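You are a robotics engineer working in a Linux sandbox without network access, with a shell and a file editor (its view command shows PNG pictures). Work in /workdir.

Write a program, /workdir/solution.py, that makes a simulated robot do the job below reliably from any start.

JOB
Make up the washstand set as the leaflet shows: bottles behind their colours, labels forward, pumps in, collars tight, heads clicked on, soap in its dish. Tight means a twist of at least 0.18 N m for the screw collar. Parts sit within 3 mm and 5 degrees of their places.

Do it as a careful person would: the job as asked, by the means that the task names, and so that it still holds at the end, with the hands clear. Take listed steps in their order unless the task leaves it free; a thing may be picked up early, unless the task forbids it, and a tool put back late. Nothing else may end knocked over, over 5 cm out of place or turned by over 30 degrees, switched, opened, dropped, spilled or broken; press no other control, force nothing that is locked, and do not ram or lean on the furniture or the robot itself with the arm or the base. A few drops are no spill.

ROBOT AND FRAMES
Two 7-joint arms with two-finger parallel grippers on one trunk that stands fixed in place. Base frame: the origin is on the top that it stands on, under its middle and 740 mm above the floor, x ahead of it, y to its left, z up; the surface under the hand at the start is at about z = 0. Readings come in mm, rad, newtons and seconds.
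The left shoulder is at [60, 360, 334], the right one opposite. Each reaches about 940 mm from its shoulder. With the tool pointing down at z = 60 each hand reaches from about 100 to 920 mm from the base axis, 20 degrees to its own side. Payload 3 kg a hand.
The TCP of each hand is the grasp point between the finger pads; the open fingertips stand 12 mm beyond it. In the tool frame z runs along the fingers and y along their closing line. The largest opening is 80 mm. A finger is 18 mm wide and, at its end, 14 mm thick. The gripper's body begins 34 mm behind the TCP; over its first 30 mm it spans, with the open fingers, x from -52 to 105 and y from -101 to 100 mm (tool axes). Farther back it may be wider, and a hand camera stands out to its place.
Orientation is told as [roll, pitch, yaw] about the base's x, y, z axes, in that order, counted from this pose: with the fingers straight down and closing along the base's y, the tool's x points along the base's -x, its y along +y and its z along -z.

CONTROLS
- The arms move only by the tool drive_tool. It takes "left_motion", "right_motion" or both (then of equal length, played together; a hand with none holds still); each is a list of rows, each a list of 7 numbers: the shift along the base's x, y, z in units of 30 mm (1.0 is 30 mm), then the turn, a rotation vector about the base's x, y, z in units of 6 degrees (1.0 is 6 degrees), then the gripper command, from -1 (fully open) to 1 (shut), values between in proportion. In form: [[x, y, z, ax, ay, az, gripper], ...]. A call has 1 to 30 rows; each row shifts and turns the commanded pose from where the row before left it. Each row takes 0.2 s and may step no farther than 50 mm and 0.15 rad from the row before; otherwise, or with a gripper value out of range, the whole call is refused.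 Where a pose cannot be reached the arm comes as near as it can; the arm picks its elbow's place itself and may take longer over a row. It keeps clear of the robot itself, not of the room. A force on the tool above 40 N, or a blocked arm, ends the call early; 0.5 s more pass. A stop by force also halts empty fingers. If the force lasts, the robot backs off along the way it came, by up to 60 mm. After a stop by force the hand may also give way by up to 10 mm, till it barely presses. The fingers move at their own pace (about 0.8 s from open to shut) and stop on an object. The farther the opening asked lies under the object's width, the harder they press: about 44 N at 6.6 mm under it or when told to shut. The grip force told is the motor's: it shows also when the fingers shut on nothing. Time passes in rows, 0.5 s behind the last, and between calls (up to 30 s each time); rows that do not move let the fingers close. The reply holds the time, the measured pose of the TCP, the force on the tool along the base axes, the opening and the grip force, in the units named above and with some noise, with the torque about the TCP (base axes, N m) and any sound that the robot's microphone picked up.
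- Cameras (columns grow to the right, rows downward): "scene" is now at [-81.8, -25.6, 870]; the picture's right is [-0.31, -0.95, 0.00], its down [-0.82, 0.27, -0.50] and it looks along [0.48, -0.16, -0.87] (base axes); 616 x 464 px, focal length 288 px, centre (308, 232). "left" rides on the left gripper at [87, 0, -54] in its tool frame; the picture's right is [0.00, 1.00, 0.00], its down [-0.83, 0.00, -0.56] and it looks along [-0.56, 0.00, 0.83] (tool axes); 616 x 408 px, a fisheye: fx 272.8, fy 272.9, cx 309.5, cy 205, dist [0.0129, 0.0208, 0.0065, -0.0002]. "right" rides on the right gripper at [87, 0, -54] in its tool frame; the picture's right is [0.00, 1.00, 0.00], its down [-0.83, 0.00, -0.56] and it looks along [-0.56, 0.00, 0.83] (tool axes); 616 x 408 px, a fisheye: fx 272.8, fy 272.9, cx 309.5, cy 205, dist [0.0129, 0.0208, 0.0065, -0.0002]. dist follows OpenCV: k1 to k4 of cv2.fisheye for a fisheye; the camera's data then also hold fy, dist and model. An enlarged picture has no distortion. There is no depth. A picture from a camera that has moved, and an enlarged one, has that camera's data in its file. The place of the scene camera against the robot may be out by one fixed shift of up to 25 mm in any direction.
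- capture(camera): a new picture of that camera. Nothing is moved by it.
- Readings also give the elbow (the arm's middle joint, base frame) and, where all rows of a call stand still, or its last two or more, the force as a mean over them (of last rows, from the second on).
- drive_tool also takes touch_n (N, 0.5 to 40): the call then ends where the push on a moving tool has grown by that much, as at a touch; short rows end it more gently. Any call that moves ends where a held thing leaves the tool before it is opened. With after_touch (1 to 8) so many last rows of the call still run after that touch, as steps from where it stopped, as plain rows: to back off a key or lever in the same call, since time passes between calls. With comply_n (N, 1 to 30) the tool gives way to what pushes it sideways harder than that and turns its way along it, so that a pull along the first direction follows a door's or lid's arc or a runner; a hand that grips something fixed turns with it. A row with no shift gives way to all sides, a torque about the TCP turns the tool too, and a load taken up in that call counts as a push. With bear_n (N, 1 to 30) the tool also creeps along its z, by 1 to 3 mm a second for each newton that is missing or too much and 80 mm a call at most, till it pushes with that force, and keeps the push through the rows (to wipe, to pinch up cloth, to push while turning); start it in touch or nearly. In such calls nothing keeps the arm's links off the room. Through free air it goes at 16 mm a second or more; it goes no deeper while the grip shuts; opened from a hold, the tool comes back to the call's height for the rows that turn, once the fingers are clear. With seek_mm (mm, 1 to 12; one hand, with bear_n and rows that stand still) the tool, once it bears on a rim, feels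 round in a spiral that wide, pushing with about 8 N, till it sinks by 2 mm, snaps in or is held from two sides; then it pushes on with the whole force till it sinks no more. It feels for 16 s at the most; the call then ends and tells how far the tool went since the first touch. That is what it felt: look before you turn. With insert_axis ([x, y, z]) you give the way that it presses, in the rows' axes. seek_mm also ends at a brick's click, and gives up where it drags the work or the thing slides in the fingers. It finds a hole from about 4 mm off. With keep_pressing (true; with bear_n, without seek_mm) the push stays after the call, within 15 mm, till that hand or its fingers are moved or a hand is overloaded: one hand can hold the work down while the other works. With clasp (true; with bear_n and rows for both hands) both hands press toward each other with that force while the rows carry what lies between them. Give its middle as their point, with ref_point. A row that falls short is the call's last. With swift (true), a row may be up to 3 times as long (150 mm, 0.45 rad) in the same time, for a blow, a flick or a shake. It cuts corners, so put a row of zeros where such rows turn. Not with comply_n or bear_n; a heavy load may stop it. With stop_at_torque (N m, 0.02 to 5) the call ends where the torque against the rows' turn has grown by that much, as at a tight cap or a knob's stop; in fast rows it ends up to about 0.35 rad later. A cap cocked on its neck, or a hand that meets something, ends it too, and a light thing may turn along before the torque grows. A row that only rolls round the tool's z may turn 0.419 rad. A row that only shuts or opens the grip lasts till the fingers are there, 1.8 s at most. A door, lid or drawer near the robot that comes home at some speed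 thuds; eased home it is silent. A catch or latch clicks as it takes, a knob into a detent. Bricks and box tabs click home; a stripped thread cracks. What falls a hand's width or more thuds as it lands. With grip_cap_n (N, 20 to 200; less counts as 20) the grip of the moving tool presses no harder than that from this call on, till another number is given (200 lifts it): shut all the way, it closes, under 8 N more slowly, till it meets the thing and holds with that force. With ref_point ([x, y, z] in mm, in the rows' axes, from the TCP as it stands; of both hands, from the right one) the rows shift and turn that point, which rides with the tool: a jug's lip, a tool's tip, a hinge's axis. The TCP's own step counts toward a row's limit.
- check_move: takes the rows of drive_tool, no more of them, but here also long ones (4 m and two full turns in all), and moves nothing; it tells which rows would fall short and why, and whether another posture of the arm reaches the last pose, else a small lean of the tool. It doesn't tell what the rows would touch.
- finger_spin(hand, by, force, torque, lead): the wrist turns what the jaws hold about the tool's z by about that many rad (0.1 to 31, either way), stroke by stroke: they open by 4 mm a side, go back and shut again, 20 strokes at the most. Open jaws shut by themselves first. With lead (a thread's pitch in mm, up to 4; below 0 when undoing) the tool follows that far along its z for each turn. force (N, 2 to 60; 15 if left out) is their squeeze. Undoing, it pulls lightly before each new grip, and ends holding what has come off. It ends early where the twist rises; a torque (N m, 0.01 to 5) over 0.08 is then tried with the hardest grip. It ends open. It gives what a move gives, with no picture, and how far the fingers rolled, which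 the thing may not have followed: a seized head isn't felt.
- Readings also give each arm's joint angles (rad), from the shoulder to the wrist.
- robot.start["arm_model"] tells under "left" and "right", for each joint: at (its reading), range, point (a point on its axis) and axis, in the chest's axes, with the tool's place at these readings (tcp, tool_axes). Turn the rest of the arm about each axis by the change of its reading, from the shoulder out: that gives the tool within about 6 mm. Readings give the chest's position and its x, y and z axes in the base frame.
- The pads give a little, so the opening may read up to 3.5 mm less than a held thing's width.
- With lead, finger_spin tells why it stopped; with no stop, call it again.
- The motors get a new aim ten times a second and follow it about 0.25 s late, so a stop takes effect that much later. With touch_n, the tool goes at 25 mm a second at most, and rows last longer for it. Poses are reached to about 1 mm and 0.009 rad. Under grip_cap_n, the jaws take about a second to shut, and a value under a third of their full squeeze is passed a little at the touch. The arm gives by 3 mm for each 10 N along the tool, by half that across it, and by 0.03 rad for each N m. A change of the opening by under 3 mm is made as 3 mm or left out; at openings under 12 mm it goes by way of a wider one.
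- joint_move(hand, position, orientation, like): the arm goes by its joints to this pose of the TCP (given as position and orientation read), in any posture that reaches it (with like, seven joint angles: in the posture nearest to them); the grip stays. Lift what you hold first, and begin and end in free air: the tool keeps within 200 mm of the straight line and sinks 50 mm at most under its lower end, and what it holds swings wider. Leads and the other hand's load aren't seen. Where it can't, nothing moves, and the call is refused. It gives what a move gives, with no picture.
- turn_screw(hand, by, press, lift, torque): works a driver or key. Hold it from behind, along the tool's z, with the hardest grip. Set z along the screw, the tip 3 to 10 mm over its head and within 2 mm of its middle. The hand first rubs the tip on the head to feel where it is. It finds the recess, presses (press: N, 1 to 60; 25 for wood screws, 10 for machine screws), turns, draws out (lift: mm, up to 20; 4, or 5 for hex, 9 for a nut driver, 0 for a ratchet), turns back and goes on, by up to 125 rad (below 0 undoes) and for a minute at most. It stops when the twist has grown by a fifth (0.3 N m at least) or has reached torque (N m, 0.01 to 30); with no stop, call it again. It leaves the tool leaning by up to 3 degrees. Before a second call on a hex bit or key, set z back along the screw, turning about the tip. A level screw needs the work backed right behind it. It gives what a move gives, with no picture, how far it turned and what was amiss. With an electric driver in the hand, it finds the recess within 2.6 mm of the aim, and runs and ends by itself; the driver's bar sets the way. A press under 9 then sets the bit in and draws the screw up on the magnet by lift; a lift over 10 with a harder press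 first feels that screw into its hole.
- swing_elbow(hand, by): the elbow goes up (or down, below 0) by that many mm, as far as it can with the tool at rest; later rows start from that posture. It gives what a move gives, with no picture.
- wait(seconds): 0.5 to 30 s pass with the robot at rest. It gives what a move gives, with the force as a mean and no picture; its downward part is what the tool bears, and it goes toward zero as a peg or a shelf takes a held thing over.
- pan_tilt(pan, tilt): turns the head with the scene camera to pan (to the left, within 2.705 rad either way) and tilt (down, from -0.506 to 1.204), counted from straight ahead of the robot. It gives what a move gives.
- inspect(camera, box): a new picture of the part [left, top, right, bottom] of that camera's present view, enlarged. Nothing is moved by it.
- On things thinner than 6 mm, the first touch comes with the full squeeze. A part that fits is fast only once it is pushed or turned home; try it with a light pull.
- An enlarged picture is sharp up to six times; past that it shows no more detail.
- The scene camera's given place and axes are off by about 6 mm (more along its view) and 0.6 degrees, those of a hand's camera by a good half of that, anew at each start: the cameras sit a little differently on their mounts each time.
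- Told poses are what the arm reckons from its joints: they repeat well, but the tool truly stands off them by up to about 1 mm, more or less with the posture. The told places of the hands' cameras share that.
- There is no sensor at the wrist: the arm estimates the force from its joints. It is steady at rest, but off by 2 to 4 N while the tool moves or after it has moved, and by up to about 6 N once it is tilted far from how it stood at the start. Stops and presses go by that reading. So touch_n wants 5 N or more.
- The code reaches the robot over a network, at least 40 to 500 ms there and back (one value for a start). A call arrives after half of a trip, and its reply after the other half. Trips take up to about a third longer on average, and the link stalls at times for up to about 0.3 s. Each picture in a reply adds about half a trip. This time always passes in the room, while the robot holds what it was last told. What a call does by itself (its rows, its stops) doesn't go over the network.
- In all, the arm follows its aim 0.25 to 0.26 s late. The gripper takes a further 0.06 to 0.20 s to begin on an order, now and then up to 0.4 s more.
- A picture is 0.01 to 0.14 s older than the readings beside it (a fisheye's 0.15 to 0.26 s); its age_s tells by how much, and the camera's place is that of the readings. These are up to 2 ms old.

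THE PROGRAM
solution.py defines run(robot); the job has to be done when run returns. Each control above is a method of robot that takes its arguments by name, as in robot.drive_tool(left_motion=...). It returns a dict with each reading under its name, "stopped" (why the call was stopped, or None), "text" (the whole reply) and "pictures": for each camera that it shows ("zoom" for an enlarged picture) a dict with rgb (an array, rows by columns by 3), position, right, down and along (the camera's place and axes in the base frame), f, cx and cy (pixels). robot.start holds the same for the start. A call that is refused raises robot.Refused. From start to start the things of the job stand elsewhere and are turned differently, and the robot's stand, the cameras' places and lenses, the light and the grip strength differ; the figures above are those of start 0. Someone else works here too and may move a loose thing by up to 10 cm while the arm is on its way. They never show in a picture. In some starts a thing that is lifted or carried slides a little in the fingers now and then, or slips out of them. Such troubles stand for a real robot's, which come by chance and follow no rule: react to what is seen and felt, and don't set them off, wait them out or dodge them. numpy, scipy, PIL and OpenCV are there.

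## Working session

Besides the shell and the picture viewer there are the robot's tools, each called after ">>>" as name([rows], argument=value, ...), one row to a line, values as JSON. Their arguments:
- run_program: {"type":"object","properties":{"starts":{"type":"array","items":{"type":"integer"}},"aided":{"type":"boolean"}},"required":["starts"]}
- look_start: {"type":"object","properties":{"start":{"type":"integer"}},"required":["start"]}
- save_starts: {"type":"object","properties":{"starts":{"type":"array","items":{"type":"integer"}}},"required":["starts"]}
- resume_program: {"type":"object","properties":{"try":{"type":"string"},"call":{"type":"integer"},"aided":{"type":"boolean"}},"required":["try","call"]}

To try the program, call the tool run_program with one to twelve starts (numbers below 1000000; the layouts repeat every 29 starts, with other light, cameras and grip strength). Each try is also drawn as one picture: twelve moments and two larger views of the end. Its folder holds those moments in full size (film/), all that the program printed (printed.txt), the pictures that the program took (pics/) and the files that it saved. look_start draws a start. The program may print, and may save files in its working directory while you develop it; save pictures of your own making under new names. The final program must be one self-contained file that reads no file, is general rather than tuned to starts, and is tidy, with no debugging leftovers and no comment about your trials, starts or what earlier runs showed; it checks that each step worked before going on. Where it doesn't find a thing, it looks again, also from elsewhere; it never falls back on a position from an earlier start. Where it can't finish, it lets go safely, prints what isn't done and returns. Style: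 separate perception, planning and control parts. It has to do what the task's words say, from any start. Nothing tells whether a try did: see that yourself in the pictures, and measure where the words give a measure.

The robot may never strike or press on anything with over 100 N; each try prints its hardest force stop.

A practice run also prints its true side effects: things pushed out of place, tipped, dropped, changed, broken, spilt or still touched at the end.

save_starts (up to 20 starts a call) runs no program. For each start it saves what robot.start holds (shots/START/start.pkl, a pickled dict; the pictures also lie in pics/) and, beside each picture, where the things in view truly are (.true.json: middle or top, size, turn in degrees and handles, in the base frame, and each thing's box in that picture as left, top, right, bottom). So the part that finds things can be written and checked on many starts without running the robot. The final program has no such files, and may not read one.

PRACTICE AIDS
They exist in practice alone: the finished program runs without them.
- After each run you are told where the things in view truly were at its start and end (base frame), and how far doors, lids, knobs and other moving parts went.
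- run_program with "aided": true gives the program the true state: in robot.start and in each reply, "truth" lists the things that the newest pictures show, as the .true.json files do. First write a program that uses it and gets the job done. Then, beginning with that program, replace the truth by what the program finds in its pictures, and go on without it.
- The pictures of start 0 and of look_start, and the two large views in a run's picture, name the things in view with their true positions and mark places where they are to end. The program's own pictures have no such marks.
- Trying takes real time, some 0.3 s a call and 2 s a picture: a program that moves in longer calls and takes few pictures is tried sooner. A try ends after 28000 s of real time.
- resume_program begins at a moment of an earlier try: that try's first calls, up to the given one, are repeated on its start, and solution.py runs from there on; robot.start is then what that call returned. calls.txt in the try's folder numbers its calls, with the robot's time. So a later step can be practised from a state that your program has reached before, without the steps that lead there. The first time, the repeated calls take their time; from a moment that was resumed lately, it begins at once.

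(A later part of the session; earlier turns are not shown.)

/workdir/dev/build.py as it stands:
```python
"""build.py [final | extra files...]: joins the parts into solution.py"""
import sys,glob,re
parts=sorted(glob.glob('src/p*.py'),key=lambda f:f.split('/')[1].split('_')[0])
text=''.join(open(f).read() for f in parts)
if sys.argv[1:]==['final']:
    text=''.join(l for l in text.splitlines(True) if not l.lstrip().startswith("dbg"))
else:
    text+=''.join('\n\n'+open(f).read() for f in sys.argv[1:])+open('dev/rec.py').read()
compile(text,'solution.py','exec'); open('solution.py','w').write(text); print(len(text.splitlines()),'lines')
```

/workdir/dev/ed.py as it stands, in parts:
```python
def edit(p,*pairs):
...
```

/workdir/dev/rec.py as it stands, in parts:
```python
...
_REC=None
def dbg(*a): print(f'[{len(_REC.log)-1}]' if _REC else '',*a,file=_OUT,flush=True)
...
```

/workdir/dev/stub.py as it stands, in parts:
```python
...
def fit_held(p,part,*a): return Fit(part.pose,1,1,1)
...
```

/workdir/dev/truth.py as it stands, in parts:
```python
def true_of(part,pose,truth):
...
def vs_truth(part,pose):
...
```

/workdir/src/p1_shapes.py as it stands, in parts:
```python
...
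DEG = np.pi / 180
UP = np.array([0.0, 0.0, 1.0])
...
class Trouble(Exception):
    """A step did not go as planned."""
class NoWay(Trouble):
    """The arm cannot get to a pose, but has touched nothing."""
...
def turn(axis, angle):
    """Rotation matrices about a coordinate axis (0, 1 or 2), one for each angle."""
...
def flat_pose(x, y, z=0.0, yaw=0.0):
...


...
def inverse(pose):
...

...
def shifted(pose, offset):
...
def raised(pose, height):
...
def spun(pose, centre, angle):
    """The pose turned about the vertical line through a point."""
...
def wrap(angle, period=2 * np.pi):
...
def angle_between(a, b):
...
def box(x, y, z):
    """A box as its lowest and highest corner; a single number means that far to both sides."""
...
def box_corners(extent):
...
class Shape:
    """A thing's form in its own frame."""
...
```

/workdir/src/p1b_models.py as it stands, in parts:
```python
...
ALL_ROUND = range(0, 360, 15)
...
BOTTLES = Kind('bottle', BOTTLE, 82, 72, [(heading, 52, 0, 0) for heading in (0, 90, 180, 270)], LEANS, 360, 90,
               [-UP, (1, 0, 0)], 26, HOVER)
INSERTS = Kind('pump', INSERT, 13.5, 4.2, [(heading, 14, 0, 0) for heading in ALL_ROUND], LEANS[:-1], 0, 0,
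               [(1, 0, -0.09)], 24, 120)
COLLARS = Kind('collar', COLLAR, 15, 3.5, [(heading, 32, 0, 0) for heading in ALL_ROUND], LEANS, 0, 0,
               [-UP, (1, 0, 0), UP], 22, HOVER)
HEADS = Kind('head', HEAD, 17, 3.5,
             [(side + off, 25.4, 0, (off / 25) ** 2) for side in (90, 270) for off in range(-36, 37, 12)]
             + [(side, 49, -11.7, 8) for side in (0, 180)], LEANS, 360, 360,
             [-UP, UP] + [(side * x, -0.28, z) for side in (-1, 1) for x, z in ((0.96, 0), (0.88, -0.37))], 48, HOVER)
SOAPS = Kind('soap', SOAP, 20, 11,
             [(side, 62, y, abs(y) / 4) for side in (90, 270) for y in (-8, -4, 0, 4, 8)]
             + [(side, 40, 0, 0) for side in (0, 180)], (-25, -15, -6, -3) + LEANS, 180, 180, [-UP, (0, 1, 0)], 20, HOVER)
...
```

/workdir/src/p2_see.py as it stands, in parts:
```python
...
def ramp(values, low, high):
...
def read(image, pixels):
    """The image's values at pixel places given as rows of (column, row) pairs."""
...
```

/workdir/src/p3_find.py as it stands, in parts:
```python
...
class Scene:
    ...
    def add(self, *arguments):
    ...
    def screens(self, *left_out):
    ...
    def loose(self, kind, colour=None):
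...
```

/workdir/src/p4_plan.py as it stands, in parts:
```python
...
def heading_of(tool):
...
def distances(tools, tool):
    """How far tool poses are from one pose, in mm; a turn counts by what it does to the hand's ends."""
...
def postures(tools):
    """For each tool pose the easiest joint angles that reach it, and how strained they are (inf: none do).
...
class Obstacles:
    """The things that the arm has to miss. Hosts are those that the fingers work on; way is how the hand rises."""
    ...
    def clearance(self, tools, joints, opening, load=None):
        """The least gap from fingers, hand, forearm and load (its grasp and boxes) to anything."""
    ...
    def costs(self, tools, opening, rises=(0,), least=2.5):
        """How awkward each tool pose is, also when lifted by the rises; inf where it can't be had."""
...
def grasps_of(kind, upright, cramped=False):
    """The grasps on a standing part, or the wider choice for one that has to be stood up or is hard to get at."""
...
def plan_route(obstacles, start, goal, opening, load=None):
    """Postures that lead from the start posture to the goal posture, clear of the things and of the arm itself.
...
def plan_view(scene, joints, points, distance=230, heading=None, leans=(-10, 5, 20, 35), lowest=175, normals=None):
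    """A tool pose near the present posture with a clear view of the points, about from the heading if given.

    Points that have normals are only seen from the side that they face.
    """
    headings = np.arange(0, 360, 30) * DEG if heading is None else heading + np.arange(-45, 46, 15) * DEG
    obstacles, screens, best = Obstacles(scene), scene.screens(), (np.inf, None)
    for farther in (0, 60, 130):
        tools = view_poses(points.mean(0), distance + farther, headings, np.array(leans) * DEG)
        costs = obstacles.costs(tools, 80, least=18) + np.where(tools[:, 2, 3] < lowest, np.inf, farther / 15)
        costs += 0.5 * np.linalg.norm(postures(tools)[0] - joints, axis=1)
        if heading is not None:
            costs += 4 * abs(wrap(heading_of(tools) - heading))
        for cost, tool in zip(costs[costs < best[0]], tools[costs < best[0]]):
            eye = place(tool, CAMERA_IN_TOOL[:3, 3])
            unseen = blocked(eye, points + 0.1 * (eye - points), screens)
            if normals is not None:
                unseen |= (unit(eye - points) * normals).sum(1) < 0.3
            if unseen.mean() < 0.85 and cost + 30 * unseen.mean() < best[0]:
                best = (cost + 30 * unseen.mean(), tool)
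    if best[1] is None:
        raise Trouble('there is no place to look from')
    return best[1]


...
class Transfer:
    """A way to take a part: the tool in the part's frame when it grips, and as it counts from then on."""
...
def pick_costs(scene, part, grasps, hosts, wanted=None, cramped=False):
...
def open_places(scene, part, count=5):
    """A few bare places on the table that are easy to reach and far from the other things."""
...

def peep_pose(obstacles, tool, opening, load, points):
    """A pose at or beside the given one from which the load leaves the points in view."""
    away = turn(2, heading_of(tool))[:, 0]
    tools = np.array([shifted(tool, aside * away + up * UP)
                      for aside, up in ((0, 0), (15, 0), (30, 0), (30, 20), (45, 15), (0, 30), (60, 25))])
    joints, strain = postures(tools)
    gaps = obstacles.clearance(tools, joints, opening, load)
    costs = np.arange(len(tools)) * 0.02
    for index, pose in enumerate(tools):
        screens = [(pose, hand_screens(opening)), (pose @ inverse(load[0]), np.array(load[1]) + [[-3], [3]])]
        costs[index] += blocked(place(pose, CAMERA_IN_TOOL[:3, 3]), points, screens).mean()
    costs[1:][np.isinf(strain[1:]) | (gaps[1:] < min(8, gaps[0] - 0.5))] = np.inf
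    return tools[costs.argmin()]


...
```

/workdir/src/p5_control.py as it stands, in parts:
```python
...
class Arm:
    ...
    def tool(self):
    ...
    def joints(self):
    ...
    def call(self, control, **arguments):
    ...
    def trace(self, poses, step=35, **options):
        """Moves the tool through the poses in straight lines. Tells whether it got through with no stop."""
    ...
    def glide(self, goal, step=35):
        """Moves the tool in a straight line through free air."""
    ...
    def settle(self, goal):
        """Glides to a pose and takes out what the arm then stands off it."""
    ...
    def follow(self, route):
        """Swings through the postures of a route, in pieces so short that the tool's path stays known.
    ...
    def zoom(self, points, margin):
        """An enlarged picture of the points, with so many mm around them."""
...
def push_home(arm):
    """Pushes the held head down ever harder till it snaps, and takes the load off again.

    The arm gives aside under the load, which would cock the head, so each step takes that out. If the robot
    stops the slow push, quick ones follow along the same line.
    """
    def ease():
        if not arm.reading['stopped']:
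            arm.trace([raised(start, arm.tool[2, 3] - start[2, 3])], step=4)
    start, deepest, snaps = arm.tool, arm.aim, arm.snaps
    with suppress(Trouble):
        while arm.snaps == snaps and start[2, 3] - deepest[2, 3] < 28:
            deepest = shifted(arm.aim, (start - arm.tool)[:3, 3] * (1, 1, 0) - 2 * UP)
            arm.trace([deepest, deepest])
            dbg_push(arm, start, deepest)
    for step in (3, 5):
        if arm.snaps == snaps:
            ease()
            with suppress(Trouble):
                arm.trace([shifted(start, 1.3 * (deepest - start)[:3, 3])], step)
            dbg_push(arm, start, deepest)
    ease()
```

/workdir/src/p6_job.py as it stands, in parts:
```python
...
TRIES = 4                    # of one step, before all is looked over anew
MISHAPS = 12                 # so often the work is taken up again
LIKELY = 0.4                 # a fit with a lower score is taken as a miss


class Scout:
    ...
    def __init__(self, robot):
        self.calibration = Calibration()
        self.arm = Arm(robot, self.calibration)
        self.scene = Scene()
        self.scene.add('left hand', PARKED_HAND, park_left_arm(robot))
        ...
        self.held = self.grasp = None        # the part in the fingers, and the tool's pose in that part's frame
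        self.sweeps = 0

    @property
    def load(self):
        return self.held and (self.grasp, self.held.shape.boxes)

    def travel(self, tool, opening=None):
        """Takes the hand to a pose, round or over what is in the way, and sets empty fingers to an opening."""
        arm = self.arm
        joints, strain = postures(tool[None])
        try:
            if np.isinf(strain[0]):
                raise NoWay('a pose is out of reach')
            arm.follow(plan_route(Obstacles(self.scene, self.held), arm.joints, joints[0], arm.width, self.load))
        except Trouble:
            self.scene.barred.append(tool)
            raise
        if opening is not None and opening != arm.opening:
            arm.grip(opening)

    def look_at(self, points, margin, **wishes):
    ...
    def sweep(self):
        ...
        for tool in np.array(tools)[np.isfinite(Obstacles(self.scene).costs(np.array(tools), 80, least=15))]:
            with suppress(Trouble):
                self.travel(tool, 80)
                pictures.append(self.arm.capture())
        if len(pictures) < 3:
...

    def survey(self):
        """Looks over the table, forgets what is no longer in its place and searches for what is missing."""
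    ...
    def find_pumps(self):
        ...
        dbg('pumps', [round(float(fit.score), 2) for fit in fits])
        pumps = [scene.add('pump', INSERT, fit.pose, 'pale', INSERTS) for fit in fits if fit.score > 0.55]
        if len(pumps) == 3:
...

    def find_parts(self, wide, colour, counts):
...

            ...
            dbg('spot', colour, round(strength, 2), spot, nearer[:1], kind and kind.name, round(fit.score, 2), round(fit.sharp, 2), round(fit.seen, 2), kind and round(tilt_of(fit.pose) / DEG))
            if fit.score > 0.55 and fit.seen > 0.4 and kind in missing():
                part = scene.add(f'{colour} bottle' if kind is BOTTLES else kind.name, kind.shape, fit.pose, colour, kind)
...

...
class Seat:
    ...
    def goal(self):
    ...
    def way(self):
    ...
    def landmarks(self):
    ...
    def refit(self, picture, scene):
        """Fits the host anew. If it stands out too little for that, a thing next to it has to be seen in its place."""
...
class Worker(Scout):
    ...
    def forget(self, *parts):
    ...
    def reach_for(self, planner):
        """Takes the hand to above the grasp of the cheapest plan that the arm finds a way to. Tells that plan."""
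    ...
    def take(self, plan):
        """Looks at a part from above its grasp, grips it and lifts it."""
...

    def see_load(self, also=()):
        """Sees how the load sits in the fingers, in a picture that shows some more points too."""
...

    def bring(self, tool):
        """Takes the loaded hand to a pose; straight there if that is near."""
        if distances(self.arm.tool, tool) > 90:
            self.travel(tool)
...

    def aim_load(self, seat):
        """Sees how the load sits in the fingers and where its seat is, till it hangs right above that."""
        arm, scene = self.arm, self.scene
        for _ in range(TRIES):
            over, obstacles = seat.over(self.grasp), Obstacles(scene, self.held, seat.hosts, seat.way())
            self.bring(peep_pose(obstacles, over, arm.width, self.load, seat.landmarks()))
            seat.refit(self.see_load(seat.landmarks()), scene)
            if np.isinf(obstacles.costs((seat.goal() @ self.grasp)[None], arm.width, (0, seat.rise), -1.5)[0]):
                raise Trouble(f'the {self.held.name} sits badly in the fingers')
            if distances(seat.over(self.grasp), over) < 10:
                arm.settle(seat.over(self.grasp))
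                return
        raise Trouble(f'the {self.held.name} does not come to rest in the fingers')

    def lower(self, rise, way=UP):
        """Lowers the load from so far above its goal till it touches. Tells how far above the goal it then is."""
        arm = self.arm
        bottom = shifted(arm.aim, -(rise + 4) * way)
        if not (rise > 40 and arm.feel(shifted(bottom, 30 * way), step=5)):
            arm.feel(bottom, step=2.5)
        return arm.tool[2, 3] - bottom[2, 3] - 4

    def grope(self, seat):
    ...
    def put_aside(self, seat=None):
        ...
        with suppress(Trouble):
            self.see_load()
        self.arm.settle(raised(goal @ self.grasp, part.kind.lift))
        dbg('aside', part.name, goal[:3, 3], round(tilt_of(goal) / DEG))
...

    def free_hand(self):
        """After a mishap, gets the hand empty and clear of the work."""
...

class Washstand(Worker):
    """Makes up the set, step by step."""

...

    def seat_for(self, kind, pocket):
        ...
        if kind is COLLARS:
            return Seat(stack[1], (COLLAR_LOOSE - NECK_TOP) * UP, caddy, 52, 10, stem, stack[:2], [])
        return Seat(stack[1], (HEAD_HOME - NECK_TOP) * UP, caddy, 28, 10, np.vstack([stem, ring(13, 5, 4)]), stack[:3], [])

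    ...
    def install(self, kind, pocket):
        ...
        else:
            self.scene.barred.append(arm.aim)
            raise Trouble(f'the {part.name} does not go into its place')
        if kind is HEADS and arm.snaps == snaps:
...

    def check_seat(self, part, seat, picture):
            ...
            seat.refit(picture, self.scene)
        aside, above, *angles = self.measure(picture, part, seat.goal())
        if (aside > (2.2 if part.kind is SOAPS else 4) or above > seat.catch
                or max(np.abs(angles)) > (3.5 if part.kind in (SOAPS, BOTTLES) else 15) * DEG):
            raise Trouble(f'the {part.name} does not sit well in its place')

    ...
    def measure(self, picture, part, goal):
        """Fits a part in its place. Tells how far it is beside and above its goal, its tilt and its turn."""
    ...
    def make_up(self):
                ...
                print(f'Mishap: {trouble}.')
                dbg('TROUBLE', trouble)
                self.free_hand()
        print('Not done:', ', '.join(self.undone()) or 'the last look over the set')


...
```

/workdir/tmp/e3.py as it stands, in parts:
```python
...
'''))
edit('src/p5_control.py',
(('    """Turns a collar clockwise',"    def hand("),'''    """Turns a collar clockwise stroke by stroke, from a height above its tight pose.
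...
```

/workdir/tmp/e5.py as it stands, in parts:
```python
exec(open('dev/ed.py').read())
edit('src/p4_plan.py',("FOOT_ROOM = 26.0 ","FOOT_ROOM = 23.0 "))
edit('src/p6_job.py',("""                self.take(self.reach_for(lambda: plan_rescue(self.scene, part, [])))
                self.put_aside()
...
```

```bash
cd /workdir; cp -r src src_v2; cat > tmp/e1.py <<'E'
exec(open('dev/ed.py').read())
edit('src/p5_control.py',
('''        while arm.snaps == snaps and start[2, 3] - deepest[2, 3] < 28:
            deepest = shifted(arm.aim, (start - arm.tool)[:3, 3] * (1, 1, 0) - 2 * UP)
            arm.trace([deepest, deepest])
''','''        last = False
        while not last and start[2, 3] - deepest[2, 3] < 28:
            last = arm.snaps > snaps
            deepest = shifted(arm.aim, (start - arm.tool)[:3, 3] * (1, 1, 0) - 2 * UP)
            arm.trace([deepest, deepest])
'''),
('"""Pushes the held head down ever harder till it snaps, and takes the load off again.','"""Pushes the held head down ever harder till a step after its snap, and takes the load off again.'))
edit('src/p4_plan.py',
('''        costs += 0.5 * np.linalg.norm(postures(tools)[0] - joints, axis=1)
''','''        costs += 0.5 * np.linalg.norm(postures(tools)[0] - joints, axis=1) + 20 * ramp(tools[:, 0, 3], 100, 0)
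'''),
(('def peep_pose(','    joints, strain = postures(tools)\n    gaps = obstacles.clearance(tools, joints, opening, load)'),
'''def peep_pose(obstacles, tool, opening, load, points, poor):
    """A pose at or beside the given one from which the load leaves the points in view, unlike the poor ones."""
    away = turn(2, heading_of(tool))[:, 0]
    tools = np.array([spun(shifted(tool, aside * away + up * UP), tool[:3, 3], angle * DEG)
                      for angle in (0, 25, -25, 45, -45)[:5 if poor else 1]
                      for aside, up in ((0, 0), (15, 0), (30, 0), (30, 20), (45, 15), (0, 30), (60, 25))])
'''),
('''    costs = np.arange(len(tools)) * 0.02
''','''    costs = np.arange(len(tools)) * 0.02 + sum(abs(wrap(heading_of(tools) - heading_of(pose))) < 0.3 for pose in poor)
'''))
edit('src/p6_job.py',
('MISHAPS = 12 ','MISHAPS = 16 '),
('''LIKELY = 0.4                 # a fit with a lower score is taken as a miss
''','''LIKELY, SURE = 0.4, 0.55     # a fit with a score under the first is a miss; over the second, it is trusted
'''),
('''        self.sweeps = 0

''','''        self.sweeps = 0
        self.trail = []                      # the postures by which the arm came to where it is

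'''),
(('        joints, strain = postures(tool[None])\n        try:','        except Trouble:\n            self.scene.barred.append(tool)'),
'''        joints, strain = postures(tool[None])
        try:
            if np.isinf(strain[0]):
                raise NoWay('a pose is out of reach')
            route = self.route_to(joints[0])
            arm.follow(route)
            self.trail = route
'''),
('''    def travel(self, tool, opening=None):''','''    def route_to(self, goal):
        """A route to a posture. If none starts from here, the empty hand first goes back the way it came."""
        arm, obstacles = self.arm, Obstacles(self.scene, self.held)
        try:
            return plan_route(obstacles, arm.joints, goal, arm.width, self.load)
        except NoWay:
            if self.held or not self.trail or abs(self.trail[-1] - arm.joints).max() > 0.1:
                raise
        return self.trail[:0:-1] + plan_route(obstacles, self.trail[0], goal, arm.width)

    def travel(self, tool, opening=None):'''),
('for fit in fits if fit.score > 0.55]','for fit in fits if fit.score > SURE]'),
('if fit.score > 0.55 and fit.seen > 0.4','if fit.score > SURE and fit.seen > 0.4'),
(('    def see_load(self','    def bring(self'),
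'''    def see_load(self, also=(), least=LIKELY):
        """Sees how the load sits in the fingers. Tells the picture, which shows some more points too, or None."""
        arm, part = self.arm, self.held
        if arm.width < 3:
            raise Trouble(f'the {part.name} has left the fingers')
        part.pose = arm.tool @ inverse(self.grasp)
        picture = arm.zoom(np.vstack([part.corners, *also]), 8)
        fit = fit_held(picture, part, self.grasp, self.scene.screens(part))
        dbg('held', part.name, 'score', round(fit.score, 2), 'sharp', round(fit.sharp, 2), 'seen', round(fit.seen, 2), 'slip', (inverse(part.pose) @ fit.pose)[:3, 3], round(angle_between(fit.pose, part.pose) / DEG, 1), vs_truth(part, fit.pose))
        if fit.score < least:
            return None
        part.pose, self.grasp = fit.pose, inverse(fit.pose) @ arm.tool
        return picture

'''),
(('    def aim_load(self','    def lower(self'),
'''    def aim_load(self, seat):
        """Sees how the load sits in the fingers and where its seat is, till it hangs right above that.

        If the load stands out too little from what is behind it, the hand turns for another look.
        """
        arm, scene, poor = self.arm, self.scene, []
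        for _ in range(TRIES + 1):
            over, obstacles = seat.over(self.grasp), Obstacles(scene, self.held, seat.hosts, seat.way())
            self.bring(peep_pose(obstacles, over, arm.width, self.load, seat.landmarks(), poor))
            picture = self.see_load(seat.landmarks(), SURE if len(poor) < 3 else LIKELY)
            if not picture:
                poor.append(arm.aim)
                continue
            seat.refit(picture, scene)
            if np.isinf(obstacles.costs((seat.goal() @ self.grasp)[None], arm.width, (0, seat.rise), -1.5)[0]):
                raise Trouble(f'the {self.held.name} sits badly in the fingers')
            if distances(seat.over(self.grasp), over) < 10:
                arm.settle(seat.over(self.grasp))
                return
        raise Trouble(f'the {self.held.name} is not seen at rest in the fingers')

'''),
('''        if distances(self.arm.tool, tool) > 90:''','''        if np.linalg.norm((self.arm.tool - tool)[:3, 3]) > 75 or angle_between(self.arm.tool, tool) > 52 * DEG:'''),
('''        with suppress(Trouble):
            self.see_load()
''','''        self.see_load()
'''),
('caddy, 52, 10, stem','caddy, 52, 3, stem'),
('''        aside, above, *angles = self.measure(picture, part, seat.goal())
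        if (aside > (2.2 if part.kind is SOAPS else 4) or above > seat.catch
                or max(np.abs(angles)) > (3.5 if part.kind in (SOAPS, BOTTLES) else 15) * DEG):
''','''        aside, above, *angles = self.measure(picture, part, seat.goal())
        if (np.array((aside, above, max(np.abs(angles)) / DEG)) > SEATED_WITHIN[part.kind]).any():
'''),
('''class Washstand(Worker):''','''# mm beside and above its goal, and degrees; collars and heads are set straight when they are fastened
SEATED_WITHIN = {BOTTLES: (4, 4, 3.5), INSERTS: (4, 3.5, 15), COLLARS: (7, 10, 20), HEADS: (4, 10, 15),
                 SOAPS: (2.2, 3, 3.5)}


class Washstand(Worker):'''),
('''                dbg('TROUBLE', trouble)
''','''                dbg('TROUBLE', trouble)
                self.scene.barred.append(self.arm.aim)
'''),
('''            self.scene.barred.append(arm.aim)
            raise Trouble(f'the {part.name} does not go into its place')''','''            raise Trouble(f'the {part.name} does not go into its place')'''))
E
python3 tmp/e1.py; cat dev/ed.py; cat dev/rec.py; python3 - <<'E'
import pickle
for s in range(20):
    d=pickle.load(open(f'/workdir/shots/{s}/start.pkl','rb')); print(s,d['left_position'],end='; ')
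E
```

```text
def edit(p,*pairs):
    s=open(p).read()
    for a,b in pairs:
        if isinstance(a,tuple): i=s.index(a[0]); j=s.index(a[1],i) if a[1] else len(s); s=s[:i]+b+s[j:]
        else: assert s.count(a)==1,(p,a,s.count(a)); s=s.replace(a,b)
    open(p,'w').write(s)


# ---- development recorder (not part of the final program) ----
import pickle as _pickle, time as _time, traceback as _tb
class _Recorder:
    def __init__(s, robot):
        s._r=robot; s.start=robot.start; s.Refused=robot.Refused; s.log=[('start',{},s._pack(robot.start))]; s.truth=robot.start.get('truth'); s.seen={}
    def _pack(s,r):
        r=dict(r)
        if r.get('pictures'): r['pictures']={k:{**v,'rgb':cv2.imencode('.png',v['rgb'],[cv2.IMWRITE_PNG_COMPRESSION,1])[1].tobytes()} for k,v in r['pictures'].items()}
        return r
    def __getattr__(s,name):
        def f(**k):
            try: r=getattr(s._r,name)(**k)
            except s.Refused as e:
                s.log.append((name,k,str(e))); globals().get("QUIET") or dbg('REFUSED',name,e); raise
            s.log.append((name,k,s._pack(r)))
            if r.get('truth'): s.truth=r['truth']
            odd=[l for l in r['text'].split('\n') if not l.startswith(('t:','left_','right_','chest','head pan','left joints','right joints','taken','stops so far')) and 'times; it has an f' not in l and 'changed by as much as was asked' not in l and 'torque grew by' not in l and l.strip()]
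            if odd and name!="check_move" and not globals().get("QUIET"): dbg(name+':',' | '.join(odd)[:400])
            return r
        return f
_REC=None
def dbg(*a): print(f'[{len(_REC.log)-1}]' if _REC else '',*a,file=_OUT,flush=True)
_OUT=open('dbg.txt','w')
_run=run
def run(robot):
    global _REC
    np.set_printoptions(precision=2,suppress=True,linewidth=200)
    _REC=_Recorder(robot); t0=_time.process_time()
    try: _run(_REC)
    except Exception as e: _tb.print_exc(file=_OUT); _OUT.flush(); print('EXC',repr(e)[:150])
    finally:
        _pickle.dump(_REC.log,open('log.pkl','wb')); print('calls',len(_REC.log)-1,'pictures',sum(l[0] in('capture','inspect') for l in _REC.log),'cpu',round(_time.process_time()-t0))
0 [528.4, -29.7, 321.3]; 1 [553.7, -57.2, 334.7]; 2 [547.6, -88.4, 320.0]; 3 [526.4, -12.4, 272.7]; 4 [588.6, -10.4, 347.1]; 5 [553.4, -84.9, 297.9]; 6 [641.7, 20.2, 363.4]; 7 [521.3, -26.8, 318.6]; 8 [476.7, -89.8, 379.0]; 9 [551.3, -16.2, 289.7]; 10 [554.0, -50.6, 378.5]; 11 [552.3, -91.1, 279.3]; 12 [558.4, -40.3, 356.3]; 13 [485.1, -5.4, 272.8]; 14 [557.9, -46.0, 321.6]; 15 [475.8, -93.9, 373.6]; 16 [550.5, -104.8, 291.2]; 17 [554.9, -75.2, 268.9]; 18 [475.5, -95.8, 342.6]; 19 [485.7, -9.6, 320.4]; 
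```

```bash
cd /workdir; cat > tmp/e2.py <<'E'
exec(open('dev/ed.py').read())
edit('src/p6_job.py',('''        if np.linalg.norm((self.arm.tool - tool)[:3, 3]) > 75 or angle_between(self.arm.tool, tool) > 52 * DEG:''','''        if distances(self.arm.tool, tool) > 90:'''))
E
python3 tmp/e2.py; cat > dev/z4.py <<'E'
# drop data: on some starts every part is let fall in the open, and then looked at
def _drop_all(robot):
    w=Washstand(robot); arm=w.arm; rng=np.random.default_rng(int(abs(robot.start['left_position'][0])*10))
    arm.glide(raised(arm.tool, max(0, 380 - arm.tool[2, 3]))); w.survey(); sc=w.scene
    todo=sc.loose(HEADS)+sc.loose(COLLARS)+sc.loose(SOAPS)+sc.loose(INSERTS)[:2]+sc.loose(BOTTLES)[:1]
    for part in todo:
        def plans():
            g=grasps_of(part.kind,True); c=pick_costs(sc,part,g,[w.stand] if part.kind is INSERTS else [])+g.costs; i=c.argmin()
            return [Transfer(c[i],part,g.poses[i],g.poses[i],g.widths[i])] if np.isfinite(c[i]) else []
        try:
            w.take(w.reach_for(plans))
            places=open_places(sc,part); spot=places[rng.integers(min(3,len(places)))]; h=rng.uniform(130,200)+100*(part.kind is INSERTS)
            goals=np.array([flat_pose(*spot,h,y*DEG)@w.grasp for y in ALL_ROUND]); c=Obstacles(sc,part).costs(goals,40); w.travel(goals[c.argmin()])
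            a=rng.uniform(0,6.28); arm.glide(shifted(arm.aim,-40*turn(2,a)[:,0])); arm.opening=min(80,arm.width+14); arm.trace([shifted(arm.aim,50*turn(2,a)[:,0])],step=rng.uniform(8,25))
            w.held=w.grasp=None; w.forget(part); arm.call('wait',seconds=2)
            p=w.look_at(np.r_[spot,10]+box_corners(box(50,50,10)),40,lowest=230,distance=260)
            t=true_of(part,flat_pose(*spot,0),_REC.truth); dbg('DROP',part.name,spot,round(h),t and (t['centre'],t['tilt'],t['yaw'],t['foot_top_z']))
            if t: sc.add('junk',Shape([],[box(70,70,(0,30))] if part.kind is INSERTS else [box(25,25,(0,40))]),flat_pose(*t['centre'][:2],0)).junk=True
        except Trouble as e: dbg('TROUBLE',e); w.free_hand()
    sc.things=[t for t in sc.things if not hasattr(t,'junk')]
    w.survey(); print('dropped')
_job=run
def run(robot):
    (_drop_all if round(robot.start['left_position'][0],1) in (528.4,526.4) else _job)(robot)
E
python3 dev/build.py dev/truth.py dev/z4.py; python3 dev/stub.py 5 15 2>&1 | tail
```

```text
2360 lines
5 36s 177 green bottle c22 l34 D; aside green bottle [232. -40.   0.] 0; out5/1s; out13/1s; out13/1s; out6/1s
15 48s 101 out4/1s; out13/1s; out12/1s; out5/1s; collar c15 l48 ; out3/1s; out9/0s; out9/1s; out8/1s; out6/1s; out18/1s; soap c18 l15 ; out6/1s; out14/1s; out12/1s; out10/1s; out10/1s; out6/1s
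```

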